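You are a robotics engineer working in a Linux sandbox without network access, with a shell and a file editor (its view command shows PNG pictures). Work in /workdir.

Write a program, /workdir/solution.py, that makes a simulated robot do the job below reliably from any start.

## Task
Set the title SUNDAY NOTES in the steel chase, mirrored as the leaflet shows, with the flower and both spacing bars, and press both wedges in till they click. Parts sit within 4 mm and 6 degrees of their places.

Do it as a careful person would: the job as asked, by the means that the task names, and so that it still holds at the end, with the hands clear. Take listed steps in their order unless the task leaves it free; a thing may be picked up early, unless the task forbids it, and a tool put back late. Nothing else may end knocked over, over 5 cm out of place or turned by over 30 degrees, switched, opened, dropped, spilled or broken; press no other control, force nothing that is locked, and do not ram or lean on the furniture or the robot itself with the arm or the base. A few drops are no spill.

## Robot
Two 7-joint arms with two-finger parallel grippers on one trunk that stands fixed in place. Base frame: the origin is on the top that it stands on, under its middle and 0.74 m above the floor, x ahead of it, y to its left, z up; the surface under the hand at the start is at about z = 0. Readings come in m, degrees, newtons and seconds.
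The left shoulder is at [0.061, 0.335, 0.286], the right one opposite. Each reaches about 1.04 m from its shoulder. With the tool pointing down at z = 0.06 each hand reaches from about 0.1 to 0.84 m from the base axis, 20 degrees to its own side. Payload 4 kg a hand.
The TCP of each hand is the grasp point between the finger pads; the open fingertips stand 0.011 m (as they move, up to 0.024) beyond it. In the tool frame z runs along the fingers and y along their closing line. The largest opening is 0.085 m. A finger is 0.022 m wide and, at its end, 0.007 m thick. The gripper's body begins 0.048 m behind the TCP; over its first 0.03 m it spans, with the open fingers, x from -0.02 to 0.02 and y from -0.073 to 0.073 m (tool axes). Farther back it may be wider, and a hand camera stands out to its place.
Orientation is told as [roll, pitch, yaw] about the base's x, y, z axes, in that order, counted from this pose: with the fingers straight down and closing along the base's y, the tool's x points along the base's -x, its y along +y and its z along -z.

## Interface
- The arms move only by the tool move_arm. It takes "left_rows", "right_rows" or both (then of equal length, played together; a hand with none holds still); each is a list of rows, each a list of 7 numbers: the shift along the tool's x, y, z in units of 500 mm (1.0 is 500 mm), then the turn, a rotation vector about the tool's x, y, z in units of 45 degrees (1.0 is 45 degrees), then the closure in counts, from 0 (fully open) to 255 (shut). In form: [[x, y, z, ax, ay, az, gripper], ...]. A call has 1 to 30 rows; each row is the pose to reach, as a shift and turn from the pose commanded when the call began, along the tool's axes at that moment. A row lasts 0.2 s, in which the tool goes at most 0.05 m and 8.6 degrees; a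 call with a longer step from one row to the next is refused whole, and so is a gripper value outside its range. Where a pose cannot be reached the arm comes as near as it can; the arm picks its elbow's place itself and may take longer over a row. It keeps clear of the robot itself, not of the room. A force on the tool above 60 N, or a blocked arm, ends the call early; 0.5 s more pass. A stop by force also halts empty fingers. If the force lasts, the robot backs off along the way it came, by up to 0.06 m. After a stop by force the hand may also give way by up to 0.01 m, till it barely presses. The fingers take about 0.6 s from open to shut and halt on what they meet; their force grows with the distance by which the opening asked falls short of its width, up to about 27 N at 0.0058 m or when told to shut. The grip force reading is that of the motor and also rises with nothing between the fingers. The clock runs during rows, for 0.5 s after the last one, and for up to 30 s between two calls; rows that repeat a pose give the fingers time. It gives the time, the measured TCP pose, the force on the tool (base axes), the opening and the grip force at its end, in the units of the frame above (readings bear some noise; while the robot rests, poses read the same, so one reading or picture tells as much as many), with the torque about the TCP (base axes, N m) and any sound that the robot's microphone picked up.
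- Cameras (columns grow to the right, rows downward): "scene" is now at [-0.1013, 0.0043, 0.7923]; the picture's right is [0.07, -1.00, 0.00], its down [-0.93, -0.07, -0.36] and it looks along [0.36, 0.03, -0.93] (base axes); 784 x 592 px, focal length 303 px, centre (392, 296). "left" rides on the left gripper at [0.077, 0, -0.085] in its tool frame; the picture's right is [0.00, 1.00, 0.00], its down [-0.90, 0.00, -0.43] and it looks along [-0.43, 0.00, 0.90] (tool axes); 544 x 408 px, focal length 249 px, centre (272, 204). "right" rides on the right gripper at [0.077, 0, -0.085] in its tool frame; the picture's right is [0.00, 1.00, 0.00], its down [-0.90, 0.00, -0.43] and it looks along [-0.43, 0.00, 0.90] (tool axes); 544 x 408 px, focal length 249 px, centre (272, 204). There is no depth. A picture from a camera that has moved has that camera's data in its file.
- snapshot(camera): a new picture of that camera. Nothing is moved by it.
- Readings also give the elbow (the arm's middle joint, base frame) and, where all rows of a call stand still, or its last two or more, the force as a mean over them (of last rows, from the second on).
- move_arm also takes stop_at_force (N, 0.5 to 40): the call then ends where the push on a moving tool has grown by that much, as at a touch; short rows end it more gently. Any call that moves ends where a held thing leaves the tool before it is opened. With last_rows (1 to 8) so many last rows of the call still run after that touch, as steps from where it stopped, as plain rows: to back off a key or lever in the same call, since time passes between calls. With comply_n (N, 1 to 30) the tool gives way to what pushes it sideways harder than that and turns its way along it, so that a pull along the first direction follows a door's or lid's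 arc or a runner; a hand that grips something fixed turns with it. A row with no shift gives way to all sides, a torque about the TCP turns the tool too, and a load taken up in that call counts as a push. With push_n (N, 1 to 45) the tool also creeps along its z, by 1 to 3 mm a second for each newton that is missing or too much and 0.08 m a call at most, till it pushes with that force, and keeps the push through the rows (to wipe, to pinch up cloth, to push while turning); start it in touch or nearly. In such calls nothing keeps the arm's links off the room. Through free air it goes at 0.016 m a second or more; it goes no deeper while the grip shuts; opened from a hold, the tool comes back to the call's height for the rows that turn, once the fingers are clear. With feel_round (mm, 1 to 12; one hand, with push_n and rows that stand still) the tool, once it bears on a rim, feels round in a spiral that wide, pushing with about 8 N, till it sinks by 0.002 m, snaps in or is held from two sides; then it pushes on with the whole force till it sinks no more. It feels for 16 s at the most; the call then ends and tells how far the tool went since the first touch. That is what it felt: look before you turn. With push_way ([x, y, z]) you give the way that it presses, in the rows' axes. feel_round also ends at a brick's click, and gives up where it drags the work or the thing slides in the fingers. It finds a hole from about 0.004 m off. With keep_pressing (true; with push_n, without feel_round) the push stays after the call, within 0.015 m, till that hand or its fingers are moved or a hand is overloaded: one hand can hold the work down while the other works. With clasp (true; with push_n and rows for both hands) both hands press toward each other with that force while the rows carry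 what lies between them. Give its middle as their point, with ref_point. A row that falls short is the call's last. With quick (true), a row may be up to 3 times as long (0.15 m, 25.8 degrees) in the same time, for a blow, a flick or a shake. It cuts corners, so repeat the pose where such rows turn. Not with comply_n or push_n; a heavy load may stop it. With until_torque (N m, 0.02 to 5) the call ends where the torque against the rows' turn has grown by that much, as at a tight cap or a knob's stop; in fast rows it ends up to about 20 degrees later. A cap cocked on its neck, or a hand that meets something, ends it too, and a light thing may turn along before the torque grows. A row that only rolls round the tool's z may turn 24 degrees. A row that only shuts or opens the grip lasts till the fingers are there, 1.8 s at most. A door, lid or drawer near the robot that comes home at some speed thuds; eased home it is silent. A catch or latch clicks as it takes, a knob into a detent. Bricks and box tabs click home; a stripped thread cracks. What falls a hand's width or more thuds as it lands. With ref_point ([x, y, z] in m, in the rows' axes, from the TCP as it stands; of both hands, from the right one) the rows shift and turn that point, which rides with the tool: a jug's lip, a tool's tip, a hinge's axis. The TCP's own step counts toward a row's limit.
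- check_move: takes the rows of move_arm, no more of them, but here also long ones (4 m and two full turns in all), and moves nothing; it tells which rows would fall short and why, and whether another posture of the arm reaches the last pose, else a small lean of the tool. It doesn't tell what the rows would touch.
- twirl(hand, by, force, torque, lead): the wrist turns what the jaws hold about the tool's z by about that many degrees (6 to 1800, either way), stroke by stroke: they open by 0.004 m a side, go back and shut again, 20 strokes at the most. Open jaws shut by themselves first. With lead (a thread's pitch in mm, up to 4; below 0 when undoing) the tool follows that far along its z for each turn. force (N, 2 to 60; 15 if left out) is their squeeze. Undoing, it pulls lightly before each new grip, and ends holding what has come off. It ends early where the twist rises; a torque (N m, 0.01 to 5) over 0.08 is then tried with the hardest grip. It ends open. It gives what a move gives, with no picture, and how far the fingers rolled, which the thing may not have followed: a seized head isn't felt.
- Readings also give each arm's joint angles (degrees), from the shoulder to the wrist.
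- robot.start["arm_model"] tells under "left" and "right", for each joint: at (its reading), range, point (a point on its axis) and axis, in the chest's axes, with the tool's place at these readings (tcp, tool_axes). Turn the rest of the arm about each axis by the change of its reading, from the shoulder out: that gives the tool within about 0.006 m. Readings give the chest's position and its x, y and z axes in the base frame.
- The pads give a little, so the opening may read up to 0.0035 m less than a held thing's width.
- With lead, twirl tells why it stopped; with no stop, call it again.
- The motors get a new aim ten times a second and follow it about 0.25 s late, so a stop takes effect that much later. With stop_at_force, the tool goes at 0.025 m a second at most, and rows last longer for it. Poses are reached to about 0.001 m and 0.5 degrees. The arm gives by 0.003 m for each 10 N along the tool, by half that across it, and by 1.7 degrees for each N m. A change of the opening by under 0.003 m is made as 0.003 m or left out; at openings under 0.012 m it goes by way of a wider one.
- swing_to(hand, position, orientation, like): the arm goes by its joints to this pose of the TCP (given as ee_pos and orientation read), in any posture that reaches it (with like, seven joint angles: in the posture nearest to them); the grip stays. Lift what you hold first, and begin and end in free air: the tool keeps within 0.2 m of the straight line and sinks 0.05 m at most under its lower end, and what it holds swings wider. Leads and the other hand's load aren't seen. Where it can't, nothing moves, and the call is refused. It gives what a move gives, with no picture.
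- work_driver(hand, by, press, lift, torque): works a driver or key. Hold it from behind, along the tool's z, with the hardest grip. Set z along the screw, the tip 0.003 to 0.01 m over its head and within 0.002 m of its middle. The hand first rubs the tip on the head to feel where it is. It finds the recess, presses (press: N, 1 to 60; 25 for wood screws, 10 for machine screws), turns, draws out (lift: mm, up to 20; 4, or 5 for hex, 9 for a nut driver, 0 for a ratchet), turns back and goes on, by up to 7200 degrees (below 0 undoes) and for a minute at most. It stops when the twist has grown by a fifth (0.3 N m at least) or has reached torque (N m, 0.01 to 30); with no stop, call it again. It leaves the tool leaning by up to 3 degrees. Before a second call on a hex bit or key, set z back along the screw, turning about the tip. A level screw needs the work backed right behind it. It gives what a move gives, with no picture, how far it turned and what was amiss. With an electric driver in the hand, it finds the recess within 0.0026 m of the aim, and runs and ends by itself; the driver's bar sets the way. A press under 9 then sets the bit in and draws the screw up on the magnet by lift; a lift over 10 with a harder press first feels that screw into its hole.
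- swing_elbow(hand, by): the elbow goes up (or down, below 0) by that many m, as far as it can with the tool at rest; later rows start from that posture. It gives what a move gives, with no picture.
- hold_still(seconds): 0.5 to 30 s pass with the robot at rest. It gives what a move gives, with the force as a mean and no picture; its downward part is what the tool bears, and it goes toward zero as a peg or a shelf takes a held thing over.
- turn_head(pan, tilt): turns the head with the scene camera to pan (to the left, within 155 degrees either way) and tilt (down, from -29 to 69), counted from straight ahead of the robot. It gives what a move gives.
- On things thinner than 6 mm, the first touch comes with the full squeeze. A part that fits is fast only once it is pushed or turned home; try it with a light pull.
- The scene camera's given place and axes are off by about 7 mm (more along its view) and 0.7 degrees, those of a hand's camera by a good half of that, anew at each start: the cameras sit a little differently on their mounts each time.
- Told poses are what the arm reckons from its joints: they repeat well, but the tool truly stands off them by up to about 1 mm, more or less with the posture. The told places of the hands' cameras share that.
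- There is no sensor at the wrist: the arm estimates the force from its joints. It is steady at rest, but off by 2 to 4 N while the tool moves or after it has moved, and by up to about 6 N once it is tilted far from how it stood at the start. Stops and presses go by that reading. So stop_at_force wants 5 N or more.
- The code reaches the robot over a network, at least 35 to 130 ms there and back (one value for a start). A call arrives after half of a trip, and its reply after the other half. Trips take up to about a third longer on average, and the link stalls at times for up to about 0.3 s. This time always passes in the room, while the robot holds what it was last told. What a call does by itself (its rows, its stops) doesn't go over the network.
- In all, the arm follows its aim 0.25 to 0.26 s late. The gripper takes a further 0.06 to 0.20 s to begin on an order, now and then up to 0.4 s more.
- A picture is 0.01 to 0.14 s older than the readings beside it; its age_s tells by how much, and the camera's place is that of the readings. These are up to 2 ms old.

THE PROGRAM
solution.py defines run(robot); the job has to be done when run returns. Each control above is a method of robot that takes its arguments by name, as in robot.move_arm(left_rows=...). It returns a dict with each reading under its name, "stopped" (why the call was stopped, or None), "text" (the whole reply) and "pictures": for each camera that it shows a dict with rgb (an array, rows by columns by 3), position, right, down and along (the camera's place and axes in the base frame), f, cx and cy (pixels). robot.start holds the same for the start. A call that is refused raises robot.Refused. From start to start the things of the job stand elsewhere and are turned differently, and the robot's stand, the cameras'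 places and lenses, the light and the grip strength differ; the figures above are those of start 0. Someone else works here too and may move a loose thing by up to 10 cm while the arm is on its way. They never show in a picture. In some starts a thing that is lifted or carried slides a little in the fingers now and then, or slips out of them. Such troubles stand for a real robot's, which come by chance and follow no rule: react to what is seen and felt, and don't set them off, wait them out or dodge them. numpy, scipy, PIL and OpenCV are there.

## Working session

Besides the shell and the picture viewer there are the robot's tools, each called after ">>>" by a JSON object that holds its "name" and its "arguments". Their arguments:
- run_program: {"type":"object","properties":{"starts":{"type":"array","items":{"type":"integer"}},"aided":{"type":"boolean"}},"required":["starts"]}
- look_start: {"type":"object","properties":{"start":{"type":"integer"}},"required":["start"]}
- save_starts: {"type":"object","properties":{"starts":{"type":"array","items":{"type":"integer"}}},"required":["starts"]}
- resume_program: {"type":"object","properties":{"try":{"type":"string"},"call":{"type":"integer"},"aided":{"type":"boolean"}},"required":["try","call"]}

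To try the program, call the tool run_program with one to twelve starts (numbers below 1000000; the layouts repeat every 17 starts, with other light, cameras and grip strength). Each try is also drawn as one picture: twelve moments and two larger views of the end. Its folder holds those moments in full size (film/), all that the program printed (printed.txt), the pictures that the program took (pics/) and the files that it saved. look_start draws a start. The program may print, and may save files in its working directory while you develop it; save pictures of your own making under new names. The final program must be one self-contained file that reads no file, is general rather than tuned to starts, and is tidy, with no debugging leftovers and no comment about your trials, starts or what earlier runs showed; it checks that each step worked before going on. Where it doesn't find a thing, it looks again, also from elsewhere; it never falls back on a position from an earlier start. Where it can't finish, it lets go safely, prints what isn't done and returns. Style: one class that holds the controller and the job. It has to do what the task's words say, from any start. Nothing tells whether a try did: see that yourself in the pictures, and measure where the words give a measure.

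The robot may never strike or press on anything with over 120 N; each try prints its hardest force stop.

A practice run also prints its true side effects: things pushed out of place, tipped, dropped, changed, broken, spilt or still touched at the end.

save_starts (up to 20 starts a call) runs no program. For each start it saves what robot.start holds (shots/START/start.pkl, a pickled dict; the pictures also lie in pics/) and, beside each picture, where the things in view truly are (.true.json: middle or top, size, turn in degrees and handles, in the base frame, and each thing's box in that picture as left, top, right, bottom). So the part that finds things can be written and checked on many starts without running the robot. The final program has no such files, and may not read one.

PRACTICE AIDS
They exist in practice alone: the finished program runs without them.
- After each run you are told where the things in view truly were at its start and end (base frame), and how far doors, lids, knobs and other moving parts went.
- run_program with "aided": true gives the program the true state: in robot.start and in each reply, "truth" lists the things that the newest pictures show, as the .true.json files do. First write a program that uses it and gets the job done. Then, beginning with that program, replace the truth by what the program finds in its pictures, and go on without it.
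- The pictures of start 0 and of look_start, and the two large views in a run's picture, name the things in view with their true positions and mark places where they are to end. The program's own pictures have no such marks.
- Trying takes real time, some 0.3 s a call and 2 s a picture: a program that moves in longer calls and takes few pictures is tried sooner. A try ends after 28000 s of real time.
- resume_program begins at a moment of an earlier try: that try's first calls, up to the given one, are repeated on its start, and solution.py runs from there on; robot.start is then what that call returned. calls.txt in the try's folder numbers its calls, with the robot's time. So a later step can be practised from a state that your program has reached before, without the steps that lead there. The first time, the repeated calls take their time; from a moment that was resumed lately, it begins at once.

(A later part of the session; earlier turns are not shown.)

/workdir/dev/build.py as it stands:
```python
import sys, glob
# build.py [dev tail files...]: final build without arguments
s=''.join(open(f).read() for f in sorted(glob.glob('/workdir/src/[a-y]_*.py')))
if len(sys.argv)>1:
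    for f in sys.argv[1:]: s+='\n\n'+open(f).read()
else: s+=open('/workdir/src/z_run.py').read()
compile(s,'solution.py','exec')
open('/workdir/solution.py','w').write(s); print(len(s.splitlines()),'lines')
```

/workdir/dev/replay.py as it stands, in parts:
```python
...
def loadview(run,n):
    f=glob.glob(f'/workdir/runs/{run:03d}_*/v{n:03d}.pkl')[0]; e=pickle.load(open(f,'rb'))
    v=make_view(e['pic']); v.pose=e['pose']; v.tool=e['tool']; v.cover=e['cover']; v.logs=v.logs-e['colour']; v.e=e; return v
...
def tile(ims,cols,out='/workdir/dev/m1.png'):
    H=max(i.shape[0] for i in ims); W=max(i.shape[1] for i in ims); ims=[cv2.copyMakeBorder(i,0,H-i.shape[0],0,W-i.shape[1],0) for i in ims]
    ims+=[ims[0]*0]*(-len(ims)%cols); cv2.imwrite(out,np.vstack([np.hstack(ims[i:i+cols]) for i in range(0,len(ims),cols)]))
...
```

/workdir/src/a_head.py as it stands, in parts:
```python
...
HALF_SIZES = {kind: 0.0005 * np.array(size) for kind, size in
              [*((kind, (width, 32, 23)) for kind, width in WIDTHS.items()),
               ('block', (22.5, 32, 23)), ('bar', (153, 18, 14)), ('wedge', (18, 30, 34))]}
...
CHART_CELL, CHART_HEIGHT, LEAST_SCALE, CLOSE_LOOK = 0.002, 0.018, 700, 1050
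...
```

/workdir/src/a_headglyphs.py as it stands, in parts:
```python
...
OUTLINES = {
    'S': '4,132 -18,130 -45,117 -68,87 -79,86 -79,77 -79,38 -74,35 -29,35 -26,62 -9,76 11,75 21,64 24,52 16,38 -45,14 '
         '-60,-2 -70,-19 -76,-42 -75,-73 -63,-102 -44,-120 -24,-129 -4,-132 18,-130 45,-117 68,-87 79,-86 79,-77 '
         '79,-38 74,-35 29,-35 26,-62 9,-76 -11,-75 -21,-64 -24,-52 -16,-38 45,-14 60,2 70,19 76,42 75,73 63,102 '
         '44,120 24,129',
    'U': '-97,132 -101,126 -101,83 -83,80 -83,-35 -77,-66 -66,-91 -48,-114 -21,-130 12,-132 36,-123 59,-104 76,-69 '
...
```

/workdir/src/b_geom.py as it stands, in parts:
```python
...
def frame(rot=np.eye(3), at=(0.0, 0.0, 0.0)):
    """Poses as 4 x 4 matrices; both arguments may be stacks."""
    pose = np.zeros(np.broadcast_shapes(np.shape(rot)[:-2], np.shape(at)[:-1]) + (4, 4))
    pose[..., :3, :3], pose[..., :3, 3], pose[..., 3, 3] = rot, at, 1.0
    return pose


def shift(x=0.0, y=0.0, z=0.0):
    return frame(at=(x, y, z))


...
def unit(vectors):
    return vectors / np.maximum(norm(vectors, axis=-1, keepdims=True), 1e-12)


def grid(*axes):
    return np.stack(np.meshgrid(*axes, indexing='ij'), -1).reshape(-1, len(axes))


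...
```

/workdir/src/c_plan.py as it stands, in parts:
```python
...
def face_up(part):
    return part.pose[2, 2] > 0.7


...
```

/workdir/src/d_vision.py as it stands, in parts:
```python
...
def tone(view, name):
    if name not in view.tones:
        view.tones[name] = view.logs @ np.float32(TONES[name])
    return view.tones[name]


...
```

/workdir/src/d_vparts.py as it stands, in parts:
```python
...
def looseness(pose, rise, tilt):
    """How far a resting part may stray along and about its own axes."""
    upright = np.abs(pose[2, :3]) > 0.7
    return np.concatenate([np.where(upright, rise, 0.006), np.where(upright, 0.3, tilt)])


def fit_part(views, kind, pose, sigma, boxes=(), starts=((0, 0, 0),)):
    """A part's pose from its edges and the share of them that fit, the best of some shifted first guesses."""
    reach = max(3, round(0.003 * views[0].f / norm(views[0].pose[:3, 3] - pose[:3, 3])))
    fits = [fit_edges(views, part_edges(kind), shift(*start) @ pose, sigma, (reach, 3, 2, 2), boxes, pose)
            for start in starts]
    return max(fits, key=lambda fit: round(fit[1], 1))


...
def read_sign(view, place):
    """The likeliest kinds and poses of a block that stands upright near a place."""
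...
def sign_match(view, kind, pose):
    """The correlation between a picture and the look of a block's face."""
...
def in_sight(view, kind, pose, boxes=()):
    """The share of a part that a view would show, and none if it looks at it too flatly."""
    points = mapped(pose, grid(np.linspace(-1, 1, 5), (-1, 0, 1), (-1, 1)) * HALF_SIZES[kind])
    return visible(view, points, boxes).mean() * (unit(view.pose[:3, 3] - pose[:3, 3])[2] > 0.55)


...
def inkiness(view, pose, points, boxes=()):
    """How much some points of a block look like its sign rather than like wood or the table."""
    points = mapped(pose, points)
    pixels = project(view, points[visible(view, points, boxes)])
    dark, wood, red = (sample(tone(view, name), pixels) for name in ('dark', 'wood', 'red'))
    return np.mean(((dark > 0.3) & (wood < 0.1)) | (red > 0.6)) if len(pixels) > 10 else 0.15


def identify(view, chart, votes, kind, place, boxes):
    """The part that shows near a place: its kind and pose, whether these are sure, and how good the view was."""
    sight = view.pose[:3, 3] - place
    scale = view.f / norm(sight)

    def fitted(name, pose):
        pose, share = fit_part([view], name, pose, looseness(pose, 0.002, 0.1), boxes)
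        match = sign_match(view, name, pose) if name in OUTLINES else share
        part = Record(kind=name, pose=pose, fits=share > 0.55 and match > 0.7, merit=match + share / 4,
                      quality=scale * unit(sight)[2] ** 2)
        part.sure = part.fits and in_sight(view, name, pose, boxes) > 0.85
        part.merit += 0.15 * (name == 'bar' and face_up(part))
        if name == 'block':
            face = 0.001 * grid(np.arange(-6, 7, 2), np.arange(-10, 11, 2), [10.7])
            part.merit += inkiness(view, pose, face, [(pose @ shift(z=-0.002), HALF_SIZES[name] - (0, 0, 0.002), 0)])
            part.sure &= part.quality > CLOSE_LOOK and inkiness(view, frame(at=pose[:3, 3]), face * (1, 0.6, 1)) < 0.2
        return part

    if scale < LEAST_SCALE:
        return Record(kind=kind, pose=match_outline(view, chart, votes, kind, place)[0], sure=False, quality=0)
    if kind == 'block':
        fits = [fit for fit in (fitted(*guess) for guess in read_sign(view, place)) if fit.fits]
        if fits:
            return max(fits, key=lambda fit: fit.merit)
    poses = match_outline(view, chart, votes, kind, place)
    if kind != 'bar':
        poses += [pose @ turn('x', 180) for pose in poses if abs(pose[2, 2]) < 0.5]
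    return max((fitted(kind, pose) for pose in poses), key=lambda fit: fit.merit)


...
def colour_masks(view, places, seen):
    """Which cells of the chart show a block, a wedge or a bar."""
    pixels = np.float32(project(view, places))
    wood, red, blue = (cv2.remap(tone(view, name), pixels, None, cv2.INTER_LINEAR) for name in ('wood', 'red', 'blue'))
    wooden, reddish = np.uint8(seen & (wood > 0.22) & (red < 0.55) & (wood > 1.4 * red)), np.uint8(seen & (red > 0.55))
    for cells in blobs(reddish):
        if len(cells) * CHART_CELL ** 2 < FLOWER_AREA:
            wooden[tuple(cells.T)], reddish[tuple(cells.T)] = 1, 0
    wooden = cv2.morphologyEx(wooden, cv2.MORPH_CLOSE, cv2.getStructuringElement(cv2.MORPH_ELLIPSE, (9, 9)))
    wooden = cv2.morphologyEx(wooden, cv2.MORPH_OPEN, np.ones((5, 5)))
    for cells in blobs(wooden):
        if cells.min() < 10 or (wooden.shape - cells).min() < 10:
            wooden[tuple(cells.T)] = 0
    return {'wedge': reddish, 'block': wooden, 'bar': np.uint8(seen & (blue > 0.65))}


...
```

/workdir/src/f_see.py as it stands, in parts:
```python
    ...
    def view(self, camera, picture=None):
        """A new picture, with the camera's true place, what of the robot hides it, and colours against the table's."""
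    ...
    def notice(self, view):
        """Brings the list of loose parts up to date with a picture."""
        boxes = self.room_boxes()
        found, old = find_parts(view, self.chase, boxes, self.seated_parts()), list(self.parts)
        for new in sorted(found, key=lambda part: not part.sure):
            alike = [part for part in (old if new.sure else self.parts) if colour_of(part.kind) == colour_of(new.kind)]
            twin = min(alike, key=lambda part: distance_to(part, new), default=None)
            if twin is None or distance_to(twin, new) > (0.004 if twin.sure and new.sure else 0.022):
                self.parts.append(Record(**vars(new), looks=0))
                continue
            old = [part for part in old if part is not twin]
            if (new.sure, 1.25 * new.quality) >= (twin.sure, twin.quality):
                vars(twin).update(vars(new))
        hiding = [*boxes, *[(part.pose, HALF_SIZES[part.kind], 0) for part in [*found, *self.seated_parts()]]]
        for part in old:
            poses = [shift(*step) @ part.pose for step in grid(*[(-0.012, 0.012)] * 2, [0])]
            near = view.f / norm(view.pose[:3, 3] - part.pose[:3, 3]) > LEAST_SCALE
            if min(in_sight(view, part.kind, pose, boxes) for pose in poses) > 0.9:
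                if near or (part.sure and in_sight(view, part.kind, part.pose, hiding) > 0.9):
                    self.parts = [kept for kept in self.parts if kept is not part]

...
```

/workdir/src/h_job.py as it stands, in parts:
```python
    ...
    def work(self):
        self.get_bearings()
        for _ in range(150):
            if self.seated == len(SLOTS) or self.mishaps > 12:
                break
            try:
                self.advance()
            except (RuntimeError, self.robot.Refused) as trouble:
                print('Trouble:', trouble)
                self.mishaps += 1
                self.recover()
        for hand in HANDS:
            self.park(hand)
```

```bash
cd /workdir && ls runs | tail -8; cat dev/t12.py dev/replay.py dev/lib.py; head -c 2500 runs/016*/trace.txt
```

```text
011_start12
011_start9
012_start0
012_start11
013_start9
014_start9
015_start9
016_start9
exec(open('/workdir/dev/replay.py').read())
v=loadview(int(sys.argv[1]),int(sys.argv[2]))
_f=fit_part
def fit_part(*a,**k):
    r=_f(*a,**k); print(a[1],r[0][2,:3].round(2),(r[0][:3,3]*1e3).round(1),round(yaw_of(r[0])),round(r[1],2)); return r
exec(open('/workdir/src/e_class.py').read()); d=Typesetter.__new__(Typesetter); d.chase=v.e['chase']; d.leaflet=v.e['leaflet']
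ps=find_parts(v,d.chase,d.room_boxes(),[Record(kind=k,pose=d.chase@s) for k,s in SLOTS[:v.e['seated']]])
for p in ps: print('->',p.kind,p.sure,p.pose[2,:3].round(2),(p.pose[:3,3]*1e3).round(1),round(p.quality),round(getattr(p,'merit',0),2))
tile([overlay(v,[(p.kind,p.pose) for p in ps],sc=2)],1)
exec(open('/workdir/dev/lib.py').read())
def loadview(run,n):
    f=glob.glob(f'/workdir/runs/{run:03d}_*/v{n:03d}.pkl')[0]; e=pickle.load(open(f,'rb'))
    v=make_view(e['pic']); v.pose=e['pose']; v.tool=e['tool']; v.cover=e['cover']; v.logs=v.logs-e['colour']; v.e=e; return v
def overlay(v,items=(),chase=None,sc=1):
    im=cv2.resize(v.e['pic']['rgb'][...,::-1].copy(),None,fx=sc,fy=sc,interpolation=cv2.INTER_CUBIC)
    for kind,pose in items:
        for n,p,w in part_edges(kind)(v,pose):
            q=mapped(pose,p); s=visible(v,q); draw(im,v,q[s],(0,255,0),sc); draw(im,v,q[~s],(255,0,255),sc)
    if chase is not None:
        for n,p,w in chase_edges(v,chase): draw(im,v,mapped(chase,p),(0,255,255),sc)
    return im
def tile(ims,cols,out='/workdir/dev/m1.png'):
    H=max(i.shape[0] for i in ims); W=max(i.shape[1] for i in ims); ims=[cv2.copyMakeBorder(i,0,H-i.shape[0],0,W-i.shape[1],0) for i in ims]
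    ims+=[ims[0]*0]*(-len(ims)%cols); cv2.imwrite(out,np.vstack([np.hstack(ims[i:i+cols]) for i in range(0,len(ims),cols)]))
if __name__=='__main__' and sys.argv[0].endswith('replay.py'):
    run=int(sys.argv[1]); ims=[]
    for n in sys.argv[2:]:
        v=loadview(run,int(n)); items=[(p.kind,p.pose) for p in v.e['parts']]
        l=v.e['load'].get(v.e['camera'])
        if l: items.append((l.kind,v.tool@l.pose))
        im=overlay(v,items,v.e['chase']); cv2.putText(im,'v'+n,(3,14),0,0.5,(0,255,255)); ims.append(im)
    tile(ims,min(3,len(ims)))
import pickle, json, glob, sys, time
for f in sorted(glob.glob('/workdir/src/[a-d]_*.py')): exec(compile(open(f).read(),f,'exec'))
np.set_printoptions(suppress=True,linewidth=170,precision=4)
def shot(s): return pickle.load(open(f'/workdir/shots/{s}/start.pkl','rb'))
def draw(im,view,pts,col=(0,255,0),sc=1):
    for p in project(view,pts): cv2.circle(im,tuple(np.round((p+0.5)*sc-0.5).astype(int).tolist()),1 if sc>1 else 0,col,-1)
   4   swing left 4 s
   9   swing right 5 s
  14   v2 chase [-0.  0. -0.] -0.02
  14   v1: wedge? wedge? block? block? block? block? block? block? block? block? block? block? block? block? bar? bar?
  14   v2: wedge? wedge? block? O block? block? T E block? U block? block? block? block? bar? bar?
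  21 take U right [-9.4  1.1 13.1] lean 0 cost 0.3
  21   v3: wedge wedge? block? O block? block? T E block? U block? block? block? block? bar? bar?
  28   taken True v4 [304.9 -40.7  16.3] tilt 0.0 width 23.2
  36   put aside [-150.   100.    11.5]
  36 examine U [-150.   100.    11.5] 0
  38   v5: wedge wedge? block? O block? block? T E block? block? block? block? block? bar? bar? U
  38 examine block [-204.    -8.    17.4] 0
  40   v6: wedge wedge? block? O block? block? T E block? block? block? A block? bar? bar? U block?
  40 examine block [-116.8  -96.4   12.7] 0
  44   v7: wedge wedge? block? O block? block? T E block? D block? A block? bar? bar? U block?
  44 examine block [ -86.  -208.    12.6] 0
  48   v8: wedge wedge block? O block? block? T E block? D block? A block? bar? bar? U S
  55   swing right 5 s
  59   v9 chase [ 0.  -0.2  0.2] 0.02
  59   v9: wedge wedge block? O block? block? T E block? D block? A block? bar? bar? U S
  63 take S left [  55.8 -128.7   11. ] lean 1 cost 0.3
  63   v10: wedge wedge block? O block? block? T E N? D A block? bar? bar? U S
  68 TROUBLE RuntimeError: the S is not in the left hand ['advance', 'take', 'take', 'check_grip']
  71 examine S [  57.5 -127.9   13.1] 0
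  74   v12: wedge wedge block? O block? block? T E N D A block? bar? bar? U S
  76 take S left [ 136.6 -154.5   11.2] lean 2 cost 0.2
  76   v13: wedge wedge block? O block? block? T E N D A block? bar? bar? U S
  83   taken True v14 [ 150.7 -187.3   11.4] tilt 0.0 width 32.1
  87   v15 load moved [-0.4 -0.1  0.2] [0.2 1.3 0.1]
  87   v15 chase [ 0.4  0.4 -0.1] -0.33
  95   let go [-1.1  0.1  0.3] [-0.2  0.3  0. ] force [-3.1 -0.9  2.6]
  96   verify [-0.2  0.5 -0.6] [ 1.7 -0.7 -1.2] 0.99
 102 take U left [-152.4   98.6   11.2] lean 6 cost 0.6
 102   v17: wedge wedge block? O block? block? T E N D A block? bar? bar?
 102   taken False v17 [404.  101.2  12. ] tilt 4.4 width 47.6
 102 examine block [-306.9  165.1   13. ] 0
 106   v18: wedge wedge block? O N block? T E N D A block? bar? bar? block? block?
 106 examine block [-185.2   76.1   12.7] 0
 109   v19: wedge wedge block? O N block? T E N D block? bar? bar? U
 112 take U left [-150.8   99.4   10.4] lean 9
```

```bash
cd /workdir && cat dev/mock2.py dev/mock.py; cat dev/t10.py dev/t11.py
```

```text
# planner test with oracle vision: python dev/mock2.py start...   (uses src/*.py + dev/trace.py)
import sys, os, glob
src=''.join(open(f).read() for f in sorted(glob.glob('/workdir/src/[a-y]_*.py')))
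exec(compile(src,'solution.py','exec'))
m=open('/workdir/dev/mock.py').read(); exec(m[m.index('class Mock'):m.index("if __name__")])
import pickle, json, time
VERBOSE=os.environ.get('V')
def world(n):
    things={}
    for s in range(n%17,57,17):
        for f in glob.glob(f'/workdir/shots/{s}/pics/*.true.json'):
            for t in json.load(open(f))['things']:
                if t['name'] in NAMES: things[tuple(np.round(t['centre'][:2],2))]=t
    W=[]
    for t in things.values():
        k=NAMES[t['name']]; P=shift(*t['centre'])@turn('z',t['yaw'])@turn('y',90 if t['tilt']>60 else 0)@turn('x',t['tilt'] if t['tilt']<60 else 0)
        if all(norm(w.pose[:3,3]-P[:3,3])>0.015 for w in W): W.append(Record(kind=k,pose=P))
    return W
def find_parts(view,chase,boxes,known=()):
    out=[]
    for w in WORLD:
        if any(norm(k.pose[:3,3]-w.pose[:3,3])<0.008 for k in known): continue
        sight=view.pose[:3,3]-w.pose[:3,3]; scale=view.f/norm(sight)
        if visible(view,corners_of(w.kind,w.pose),boxes).mean()<0.5 or unit(sight)[2]<0.4: continue
        q=scale*unit(sight)[2]**2 if scale>LEAST_SCALE else 0; sure=q>0 and in_sight(view,w.kind,w.pose,boxes)>0.85; k=w.kind
        if k in OUTLINES and w.pose[2,2]<0.7: k='block'; sure&=q>CLOSE_LOOK
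        elif k in OUTLINES and not sure: k='block'
        out.append(Record(kind=k,pose=w.pose.copy(),sure=sure,quality=q))
    return out
def fit_part(views,kind,pose,sigma,boxes=(),starts=None):
    return pose,1.0
def find_chase(view,f=find_chase):
    global CH
    if CH is None: CH=f(view)
    return CH
os.makedirs('/tmp/mock',exist_ok=True)
for n in map(int,sys.argv[1:]):
    os.makedirs(f'/tmp/mock/{n}',exist_ok=True); os.chdir(f'/tmp/mock/{n}')
    exec(open('/workdir/dev/trace.py').read().replace("pickle.dump(","(lambda *a:0)(").replace("open('v%03d.pkl'%self.n,'wb')","0")); WORLD=world(n); CH=None
    class Oracle(Dev):
        def fit_chase(s,view,pose,*a): return pose
        def measure_load(s,*a): pass
        def verify(s,*a): return True
        def holding(s,h): return True
        def press_wedge(s,*a): pass
        def take(s,part,hold):
            r=super().take(part,hold)
            if r:
                s.held=min(WORLD,key=lambda w:norm(w.pose[:3,3]-part.pose[:3,3])); WORLD[:]=[w for w in WORLD if w is not s.held]; s.rel0=inv(part.pose)@s.held.pose
            return r
        def let_go(s,hand,spare):
            p=super().let_go(hand,spare); s.held.pose=p@s.rel0; WORLD.append(s.held); return p
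    from collections import Counter
    print=lambda *a,_p=__builtins__.print,**k: None if a[0]=='Trouble:' else _p(*a,**k)
    missing=Counter(k for k,_ in SLOTS)-Counter(w.kind for w in WORLD)
    for i,k in enumerate(missing): WORLD.append(Record(kind=k,pose=shift(0.25,0.1-0.05*i,0.0115)))
    r=Mock(n); d=Oracle(r); t=time.time()
    try: d.work()
    except Exception: log(traceback.format_exc()); print(traceback.format_exc()[-400:])
    T=open('trace.txt').read()
    print('start',n,'seated',d.seated,'sim %.0f s, %d calls, %d pics, cpu %.0f s'%(r.t,r.calls,d.n,time.time()-t),'aside',T.count('put aside'),'swings',T.count('swing'),'trouble',T.count('TROUBLE'),dict(missing) or '',flush=True)
# kinematic stand-in for the robot: python dev/mock.py start...  (runs solution.py)
import sys, pickle, json, runpy, time, numpy as np
G=runpy.run_path('/workdir/solution.py'); globals().update({k:v for k,v in G.items() if not k.startswith('__')})
class Mock:
    class Refused(Exception): pass
    def __init__(s,n):
        s.n=n; s.start=pickle.load(open(f'/workdir/shots/{n}/start.pkl','rb'))
        s.start['truth']=json.load(open(f'/workdir/shots/{n}/pics/000_scene.true.json'))['things']
        s.arm={h:arm_model(s.start,h) for h in HANDS}
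        for a in s.arm.values(): a.limits=a.limits-np.outer(LIMIT_MARGIN,(1,-1))
        s.q={h:np.array(s.start[h+'_joint angles']) for h in HANDS}; s.w={h:0.0853 for h in HANDS}; s.t=0; s.calls=0
    def reply(s,**kw):
        s.calls+=1; r=dict(stopped=None,text='',time_s=s.t,truth=s.start['truth'],pictures={})
        for h in HANDS:
            T=forward(s.arm[h],s.q[h])[0]
            r[h+'_ee_pos']=T[:3,3].tolist(); r[h+'_orientation']=Rotation.from_matrix((T@FINGERS_DOWN)[:3,:3]).as_euler('xyz',degrees=True).tolist()
            r[h+'_joint angles']=s.q[h].tolist(); r[h+'_grip_width']=s.w[h]; r[h+'_force']=[0,0,0]
        return {**r,**kw}
    def sim(s,h,rows):
        T=forward(s.arm[h],s.q[h])[0]; P=np.array([T,*(T@nudge(np.array(rows)[:,:6]*([.5]*3+[np.pi/4]*3)))])
        c,f=track(s.arm[h],s.q[h],between(P[:-1],P[1:],4).reshape(1,-1,4,4)); return c[0,-1],f[0]
    def move_arm(s,**kw):
        for h in HANDS:
            if h+'_rows' in kw:
                rows=kw[h+'_rows']; assert len(rows)<=30
                s.q[h],f=s.sim(h,rows); s.t+=0.2*len(rows)+0.6; s.w[h]=0.0853*(1-rows[-1][6]/255)
                if not f: print('MOCK: path fails',h,np.round(s.q[h]))
        return s.reply()
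    def check_move(s,**kw):
        return {'text':'mock',**{h+' hand would fall short':1 for h in HANDS if h+'_rows' in kw and not s.sim(h,kw[h+'_rows'])[1]}}
    def swing_to(s,hand,position,orientation,like):
        s.t+=np.abs(s.q[hand]-like).max()/20+0.8; s.q[hand]=np.array(like); return s.reply()
    def turn_head(s,**kw): return s.reply()
    def hold_still(s,**kw): return s.reply()
    def snapshot(s,camera):
        p=dict(s.start['pictures'][camera])
        if camera!='scene':
            C=forward(s.arm[camera],s.q[camera])[0]@CAMERA_MOUNT; p.update(position=C[:3,3],right=C[:3,0],down=C[:3,1],along=C[:3,2])
        return s.reply(pictures={camera:p})
if __name__=='__main__':
    import os; os.makedirs('/tmp/mock',exist_ok=True); os.chdir('/tmp/mock')
    for n in sys.argv[1:]:
        m=Mock(int(n)); t=time.time(); G['run'](m); print('start',n,'sim %.0f s, %d calls, cpu %.0f s'%(m.t,m.calls,time.time()-t))
# detector on logged hand views
exec(open('/workdir/dev/logs.py').read()); exec(open('/workdir/src/e_class.py').read()+open('/workdir/src/f_see.py').read())
NAMES={'letter %s block'%k.lower():k for k in WIDTHS}; NAMES.update({'flower block':'*','spacing bar':'bar','locking wedge':'wedge'})
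from collections import Counter
C=Counter(); M={}; ims=[]
for run in RUNS:
    s=int(run.split('start')[1]); st=shot(s); d=Typesetter(Record(start=st)); v=d.view('scene',st['pictures']['scene']); d.chase=find_chase(v); d.leaflet=find_leaflet(v,d.chase)[0]
    vs=logviews(run); truth={tuple(v.e['truth']['centre']):v.e['truth'] for v in vs}
    for t in json.load(open(f'/workdir/shots/{s}/pics/000_scene.true.json'))['things']: truth.setdefault(tuple(t['centre']),t)
    truth=[t for t in truth.values() if t['name'] in NAMES]
    for i,v in list(enumerate(vs))[::int(sys.argv[1])]:
        v.cover+=d.trunk_boxes()
        t0=time.time(); ps=find_parts(v,d.chase,d.room_boxes()); C['time']+=time.time()-t0; C['views']+=1
        for p in ps:
            t=min(truth,key=lambda t:norm(p.pose[:2,3]-t['centre'][:2])); dist=norm(p.pose[:2,3]-t['centre'][:2]); k=NAMES[t['name']]
            yaw=np.degrees(np.arctan2(p.pose[1,0],p.pose[0,0])); sym=180 if k in ('S','O','*','bar') else 360
            if k=='wedge': yaw=np.degrees(np.arctan2(-p.pose[1,2],-p.pose[0,2]))*0+np.degrees(np.arctan2(p.pose[1,2],p.pose[0,2]))+180
            e=abs((yaw-t['yaw']+sym/2)%sym-sym/2)
            if dist>0.03 and p.sure and p.kind in('O','bar'): continue
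            if p.kind=='block' and p.sure: print('block',k,t['tilt'],round(dist*1e3),p.pose[:3,2].round(2),round(p.merit,2),round(p.quality)); continue
            if p.sure: M.setdefault(p.kind,[]).append(p.merit)
            if not p.sure: r='vague' if dist<0.04 and colour_of(k)==colour_of(p.kind) else 'ghost'
            else: r='ok' if dist<0.008 and k==p.kind and e<6 else 'WRONG'
            C[r]+=1
            if r in('WRONG',) or (r=='vague' and p.quality>1000 and in_sight(v,p.kind,p.pose)>0.85):
                C[r+' near']+=p.quality>1000 and in_sight(v,p.kind,p.pose)>0.85
                if len(ims)<48 and visible(Record(**{**vars(v),'cover':[]}),p.pose[None,:3,3])[0]:
                    im=show(v,p.kind,p.pose,2,40); cv2.putText(im,'%s %s/%s %.2f'%(r[:2],p.kind,k,getattr(p,'merit',0)),(2,12),0,0.4,(0,255,255)); cv2.putText(im,'d%.0f e%.0f s%d'%(dist*1e3,e,p.quality),(2,155),0,0.4,(0,255,255)); ims.append(im)
print(C)
ims+=[ims[0]*0]*(-len(ims)%8); cv2.imwrite('/workdir/dev/m1.png',np.vstack([np.hstack(ims[i:i+8]) for i in range(0,len(ims),8)]))
print({k:(len(m),round(min(m),2),round(float(np.median(m)),2)) for k,m in M.items()})
# detector on scene shots
exec(open('/workdir/dev/logs.py').read()); exec(open('/workdir/src/e_class.py').read()+open('/workdir/src/f_see.py').read())
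NAMES={'letter %s block'%k.lower():k for k in WIDTHS}; NAMES.update({'flower block':'*','spacing bar':'bar','locking wedge':'wedge'})
E=[]
for s in range(int(sys.argv[1]),int(sys.argv[2])):
    st=shot(s); d=Typesetter(Record(start=st)); v=d.view('scene',st['pictures']['scene']); d.chase=find_chase(v); d.leaflet=find_leaflet(v,d.chase)[0]
    truth=[t for t in json.load(open(f'/workdir/shots/{s}/pics/000_scene.true.json'))['things'] if t['name'] in NAMES]
    ps=find_parts(v,d.chase,d.room_boxes()); out=[]
    for t in truth:
        k=NAMES[t['name']]; c=[norm(p.pose[:2,3]-t['centre'][:2]) for p in ps if colour_of(p.kind)==colour_of(k)]
        if min(c+[1])>0.025:
            if visible(v,np.array([t['centre']]),d.room_boxes())[0]: out.append('miss %s %s %.0f'%(k,t['centre'][:2],min(c+[1])*1e3))
        else: E.append(min(c))
    for p in ps:
        if min(norm(p.pose[:2,3]-t['centre'][:2]) for t in truth if colour_of(NAMES[t['name']])==colour_of(p.kind))>0.025: out.append('ghost %s %s'%(p.kind,(inv(d.chase)@p.pose)[:2,3].round(2)))
    if out or len(truth)<16: print(s,len(truth),len(ps),'; '.join(out))
print(np.percentile(E,[50,90,99]))
```

```bash
cd /workdir && cat > dev/t13.py <<'EOF'
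exec(open('/workdir/dev/replay.py').read())
ims=[]
for n in sys.argv[2:]:
    v=loadview(int(sys.argv[1]),int(n))
    ims.append(v.e['pic']['rgb'][...,::-1].copy())
    ims.append(cv2.applyColorMap(np.uint8(np.clip((tone(v,'wood')+0.3)*255/0.9,0,255)),cv2.COLORMAP_JET))
    ims.append(cv2.applyColorMap(np.uint8(np.clip((tone(v,'light')+0.9)*255/1.4,0,255)),cv2.COLORMAP_JET))
tile(ims,3)
EOF
python dev/t13.py 16 45 17
```

```text
(no output)
```

View /workdir/dev/m1.png

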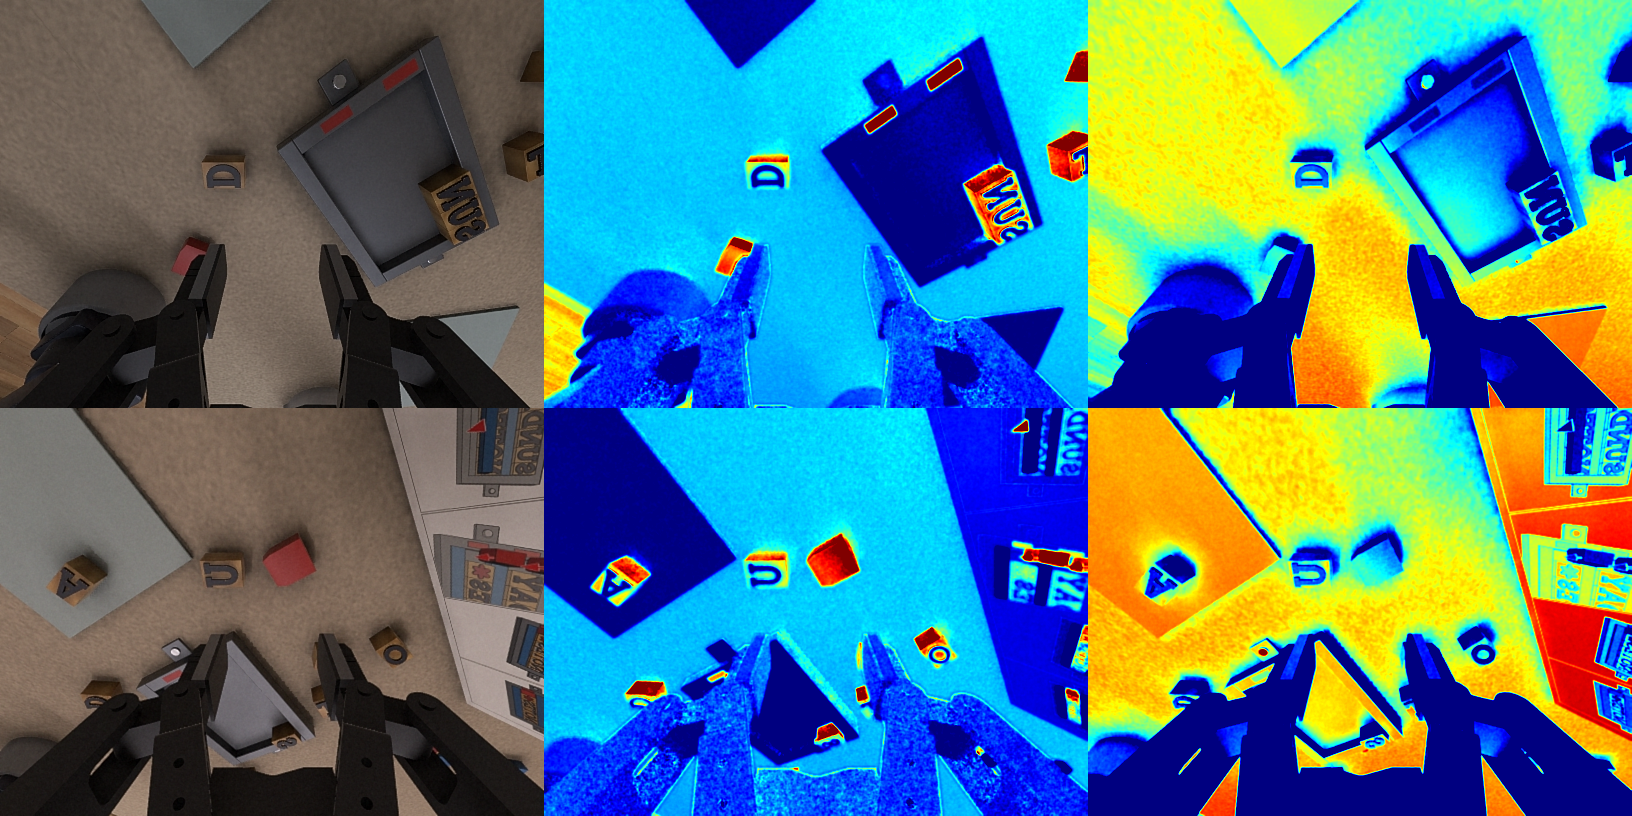

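```bash
cd /workdir && python - <<'EOF'
import re
p='src/d_vparts.py'; s=open(p).read()
s=s.replace("""    wooden, reddish = np.uint8(seen & (wood > 0.22) & (red < 0.55) & (wood > 1.4 * red)), np.uint8(seen & (red > 0.55))
""","""    tinted, reddish = seen & (red < 0.55) & (wood > 1.4 * red), np.uint8(seen & (red > 0.55))
    near_wood = cv2.dilate(np.uint8(tinted & (wood > 0.22)), np.ones((15, 15)))
    wooden = near_wood * (tinted & (wood > 0.12))
""")
open(p,'w').write(s)
EOF
python dev/t12.py 16 45 | grep -e '->' ; python dev/t12.py 16 17 | grep -e '->'; python dev/t10.py 1; python dev/t11.py 0 57
```

```text
-> block False [ 0.01  0.02 -1.  ] [406.9 -88.3  12.5] 364 1.29
-> D True [ 0.03 -0.02  1.  ] [195.6  51.   11.1] 1121 1.06
-> wedge True [-1.   -0.03 -0.02] [453.2  78.6  11.4] 1092 1.23
-> A True [ 0.02 -0.    1.  ] [295.5 156.2  15. ] 508 1.05
-> O False [-0.   -0.03  1.  ] [497.3 -53.   12.1] 477 1.12
-> U True [-0.02  0.01  1.  ] [403.9  99.8  11.7] 1045 1.09
block S 90 1 [-0.24 -0.97 -0.03] 2.25 2466
block S 90 2 [-0.24 -0.97 -0.02] 1.57 2464
block S 90 1 [-0.24 -0.97  0.01] 1.83 1532
block S 90 0 [-0.23 -0.97 -0.04] 1.97 1431
Counter({'ok': 405, 'vague': 287, 'views': 263, 'time': 107.81740021705627, 'ghost': 27, 'vague near': np.int64(14), 'WRONG': 1, 'WRONG near': np.int64(1)})
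{'S': (51, np.float64(0.89), 1.05), '*': (24, np.float64(0.93), 1.12), 'bar': (10, np.float64(1.14), 1.4), 'Y': (26, np.float64(0.92), 1.12), 'T': (47, np.float64(0.93), 1.13), 'N': (41, np.float64(0.95), 1.11), 'wedge': (65, np.float64(0.9), 1.25), 'D': (18, np.float64(0.95), 1.09), 'E': (24, np.float64(0.91), 1.07), 'O': (23, np.float64(0.96), 1.13), 'U': (52, np.float64(0.97), 1.13), 'A': (25, np.float64(1.0), 1.11)}
0 16 16 miss wedge [0.517, 0.294] 26; ghost wedge [-0.24  0.21]
2 15 11 
3 15 15 
4 16 13 miss S [0.04, 0.109] 179
5 16 15 miss bar [0.907, -0.127] 33; ghost bar [-0.28  0.18]
6 15 14 
7 16 12 miss N [0.668, -0.085] 156
11 15 15 
13 15 14 
16 15 13 
19 14 11 
20 15 15 
22 16 16 miss N [0.727, 0.292] 25; ghost block [-0.12 -0.24]
23 14 14 
28 15 15 
30 15 14 
33 15 14 
36 15 11 
37 15 15 
40 14 14 
45 15 12 miss D [0.306, 0.424] 98
47 14 14 miss S [0.497, 0.116] 31; miss D [0.454, 0.279] 33; miss bar [0.434, 0.414] 25; miss T [0.527, -0.125] 26; miss S [0.512, 0.416] 33; miss wedge [0.485, 0.193] 36; miss wedge [0.481, 0.0] 33; ghost wedge [-0.04  0.17]; ghost wedge [0.15 0.16]; ghost block [0.27 0.21]; ghost block [-0.12  0.14]; ghost block [-0.26  0.2 ]; ghost block [0.04 0.18]; ghost bar [-0.26  0.13]
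50 15 15 
53 15 12 
54 15 15 miss O [0.464, -0.445] 27; ghost block [0.38 0.15]
[0.0108 0.0177 0.0229]
```

```bash
cd /workdir && python - <<'EOF'
p='src/d_vparts.py'; s=open(p).read()
old=s[s.index("def identify("):s.index("    if scale < LEAST_SCALE:")]
new='''def judged(view, kind, pose, boxes):
    """A guess at a part, fitted to a view: its pose, whether it fits and is sure, and how good the view was."""
    pose, share = fit_part([view], kind, pose, looseness(pose, 0.002, 0.1), boxes)
    match = sign_match(view, kind, pose) if kind in OUTLINES else share
    sight = view.pose[:3, 3] - pose[:3, 3]
    part = Record(kind=kind, pose=pose, fits=share > 0.55 and match > 0.7, merit=match + share / 4,
                  quality=view.f / norm(sight) * unit(sight)[2] ** 2)
    part.sure = part.fits and in_sight(view, kind, pose, boxes) > 0.85
    part.merit += 0.15 * (kind == 'bar' and face_up(part))
    if kind == 'block':
        face = 0.001 * grid(np.arange(-6, 7, 2), np.arange(-10, 11, 2), [10.7])
        part.merit += inkiness(view, pose, face, [(pose @ shift(z=-0.002), HALF_SIZES[kind] - (0, 0, 0.002), 0)])
        part.sure &= part.quality > CLOSE_LOOK and inkiness(view, frame(at=pose[:3, 3]), face * (1, 0.6, 1)) < 0.2
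    return part


def identify(view, chart, votes, kind, place, boxes):
    """The part that shows near a place."""
'''
s=s.replace(old,new).replace("    if scale < LEAST_SCALE:","    if view.f / norm(view.pose[:3, 3] - place) < LEAST_SCALE:")
s=s.replace("(fitted(*guess) for guess in read_sign(view, place))","(judged(view, *guess, boxes) for guess in read_sign(view, place))")
s=s.replace("max((fitted(kind, pose) for pose in poses)","max((judged(view, kind, pose, boxes) for pose in poses)")
open(p,'w').write(s)
p='src/f_see.py'; s=open(p).read()
s=s.replace("""                if near or (part.sure and in_sight(view, part.kind, part.pose, hiding) > 0.9):
""","""                if near and part.kind in OUTLINES and part.sure and judged(view, part.kind, part.pose, boxes).fits:
                    continue
                if near or (part.sure and in_sight(view, part.kind, part.pose, hiding) > 0.9):
""")
open(p,'w').write(s)
p='src/h_job.py'; s=open(p).read()
s=s.replace("for _ in range(150):","for _ in range(70):")
open(p,'w').write(s)
EOF
python dev/t10.py 3 | tail -2 | cut -c1-200; python dev/build.py dev/trace.py
```

```text
Counter({'ok': 132, 'vague': 98, 'views': 89, 'time': 34.73536205291748, 'ghost': 10, 'vague near': np.int64(5)})
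{'S': (17, np.float64(0.89), 1.04), 'Y': (9, np.float64(0.92), 1.12), '*': (8, np.float64(0.99), 1.09), 'T': (15, np.float64(0.99), 1.13), 'bar': (3, np.float64(1.39), 1.4), 'N': (13, np.float64(1.03)
1584 lines
```

>>> {"name": "run_program", "arguments": {"starts": [9,12], "aided": true}}

```text
start 9: the program ran to its end; ended at 381 s after 305 calls; force stops 0; side effects: none; picture: runs/017_start9/film.png
truly, at the start (base frame, m): letter s block middle [0.238, -0.361, 0.017], turned 5.0 degrees; letter u block middle [0.305, -0.041, 0.016], turned 49.0 degrees; letter n block middle [0.229, -0.189, 0.012], turned -111.0 degrees; letter d block middle [0.196, 0.051, 0.012], turned -126.0 degrees; letter a block middle [0.297, 0.156, 0.017], turned 99.0 degrees; letter y block middle [0.445, -0.19, 0.012], turned 90.0 degrees; spacing bar middle [0.239, 0.366, 0.007], turned -167.0 degrees; letter n block middle [0.476, 0.257, 0.012], turned -86.0 degrees; letter o block middle [0.496, -0.052, 0.012], turned 13.0 degrees; letter t block middle [0.408, -0.09, 0.012], turned -4.0 degrees; letter e block middle [0.44, -0.031, 0.012], turned -126.0 degrees; letter s block middle [0.176, -0.106, 0.012], turned -13.0 degrees; flower block middle [0.497, -0.231, 0.012], turned -59.0 degrees; spacing bar middle [0.539, -0.33, 0.007], turned 135.0 degrees; locking wedge middle [0.114, 0.0, 0.009], turned 26.0 degrees; locking wedge middle [0.452, 0.078, 0.009], turned 179.0 degrees
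truly, at the end (base frame, m): letter s block middle [0.238, -0.361, 0.017], turned 5.0 degrees; letter u block middle [0.34, -0.097, 0.016], turned -90.0 degrees; letter n block middle [0.339, -0.073, 0.016], turned -90.0 degrees; letter d block middle [0.34, -0.05, 0.016], turned -90.0 degrees; letter a block middle [0.34, -0.027, 0.016], turned -90.0 degrees; letter y block middle [0.339, -0.004, 0.016], turned -90.0 degrees; spacing bar middle [0.313, -0.05, 0.011], turned -90.0 degrees; letter n block middle [0.046, 0.255, 0.012], turned 72.0 degrees; letter o block middle [0.496, -0.052, 0.012], turned 13.0 degrees; letter t block middle [0.408, -0.09, 0.012], turned -4.0 degrees; letter e block middle [0.44, -0.031, 0.012], turned -126.0 degrees; letter s block middle [0.34, -0.118, 0.016], turned 90.0 degrees; flower block middle [0.497, -0.231, 0.012], turned -59.0 degrees; spacing bar middle [0.539, -0.33, 0.007], turned 135.0 degrees; locking wedge middle [0.114, 0.0, 0.009], turned 26.0 degrees; locking wedge middle [0.452, 0.078, 0.009], turned 179.0 degrees
Trouble: stopped (left hand): the held thing left the tool; the commanded pose is now the measured one
Trouble: the arm fell short
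Trouble: the arm fell short
Trouble: the arm fell short
Trouble: the arm fell short
Trouble: the arm fell short
Trouble: the arm fell short
Trouble: the arm fell short
Trouble: the arm fell short
Trouble: the arm fell short
Trouble: the arm fell short
Trouble: the arm fell short
Trouble: the arm fell short
seated 7 time  381 pictures 56 cpu 40

start 12: the program ran to its end; ended at 422 s after 344 calls; force stops 0; side effects: none; picture: runs/017_start12/film.png
truly, at the start (base frame, m): letter s block middle [0.582, -0.215, 0.012], turned 176.0 degrees; letter u block middle [0.405, 0.13, 0.012], turned 110.0 degrees; letter n block middle [0.182, -0.341, 0.012], turned -177.0 degrees; letter d block middle [0.188, 0.056, 0.012], turned 139.0 degrees; letter a block middle [0.453, 0.297, 0.012], turned 167.0 degrees; letter y block middle [0.133, -0.221, 0.012], turned 165.0 degrees; spacing bar middle [0.317, 0.495, 0.007], turned -59.0 degrees; letter n block middle [0.273, 0.255, 0.017], turned 66.0 degrees; letter o block middle [0.302, -0.402, 0.012], turned -174.0 degrees; letter t block middle [0.194, -0.039, 0.012], turned -37.0 degrees; letter e block middle [0.316, 0.105, 0.016], turned 131.0 degrees; letter s block middle [0.46, 0.196, 0.012], turned -153.0 degrees; flower block middle [0.381, -0.178, 0.017], turned 136.0 degrees; spacing bar middle [0.423, -0.024, 0.007], turned 123.0 degrees; locking wedge middle [0.485, 0.086, 0.009], turned -171.0 degrees; locking wedge middle [0.349, 0.195, 0.009], turned -176.0 degrees
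truly, at the end (base frame, m): letter s block middle [0.582, -0.215, 0.012], turned 176.0 degrees; letter u block middle [0.443, 0.124, 0.012], turned 60.0 degrees; letter n block middle [0.182, -0.341, 0.012], turned -177.0 degrees; letter d block middle [0.188, 0.056, 0.012], turned 139.0 degrees; letter a block middle [0.453, 0.297, 0.012], turned 167.0 degrees; letter y block middle [0.133, -0.221, 0.012], turned 165.0 degrees; spacing bar middle [0.317, 0.495, 0.007], turned -59.0 degrees; letter n block middle [0.273, 0.255, 0.017], turned 66.0 degrees; letter o block middle [0.302, -0.402, 0.012], turned -174.0 degrees; letter t block middle [0.194, -0.039, 0.012], turned -37.0 degrees; letter e block middle [0.393, -0.075, 0.012], turned -150.0 degrees; letter s block middle [0.446, -0.028, 0.012], turned 120.0 degrees; flower block middle [0.381, -0.178, 0.017], turned 136.0 degrees; spacing bar middle [0.546, -0.132, 0.007], turned 96.0 degrees; locking wedge middle [0.485, 0.086, 0.009], turned -171.0 degrees; locking wedge middle [0.349, 0.195, 0.009], turned -176.0 degrees
Trouble: stopped in row 10 (right hand): the held thing left the tool; the commanded pose is now the measured one
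Trouble: stopped in row 7 (right hand): the force on the tool changed by as much as was asked; the commanded pose now lies on the row's line, as far along as the tool got
Trouble: stopped in row 7 (right hand): the force on the tool changed by as much as was asked; the commanded pose now lies on the row's line, as far along as the tool got
Trouble: stopped in row 7 (right hand): the force on the tool changed by as much as was asked; the commanded pose now lies on the row's line, as far along as the tool got
Trouble: stopped in row 7 (right hand): the force on the tool changed by as much as was asked; the commanded pose now lies on the row's line, as far along as the tool got
Trouble: stopped in row 7 (right hand): the force on the tool changed by as much as was asked; the commanded pose now lies on the row's line, as far along as the tool got
Trouble: stopped in row 7 (right hand): the force on the tool changed by as much as was asked; the commanded pose now lies on the row's line, as far along as the tool got
Trouble: stopped in row 7 (right hand): the force on the tool changed by as much as was asked; the commanded pose now lies on the row's line, as far along as the tool got
Trouble: stopped in row 7 (right hand): the force on the tool changed by as much as was asked; the commanded pose now lies on the row's line, as far along as the tool got
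Trouble: stopped in row 7 (right hand): the force on the tool changed by as much as was asked; the commanded pose now lies on the row's line, as far along as the tool got
Trouble: stopped in row 7 (right hand): the force on the tool changed by as much as was asked; the commanded pose now lies on the row's line, as far along as the tool got
Trouble: stopped in row 7 (right hand): the force on the tool changed by as much as was asked; the commanded pose now lies on the row's line, as far along as the tool got
Trouble: stopped in row 7 (right hand): the force on the tool changed by as much as was asked; the commanded pose now lies on the row's line, as far along as the tool got
seated 0 time  422 pictures 56 cpu 48
```

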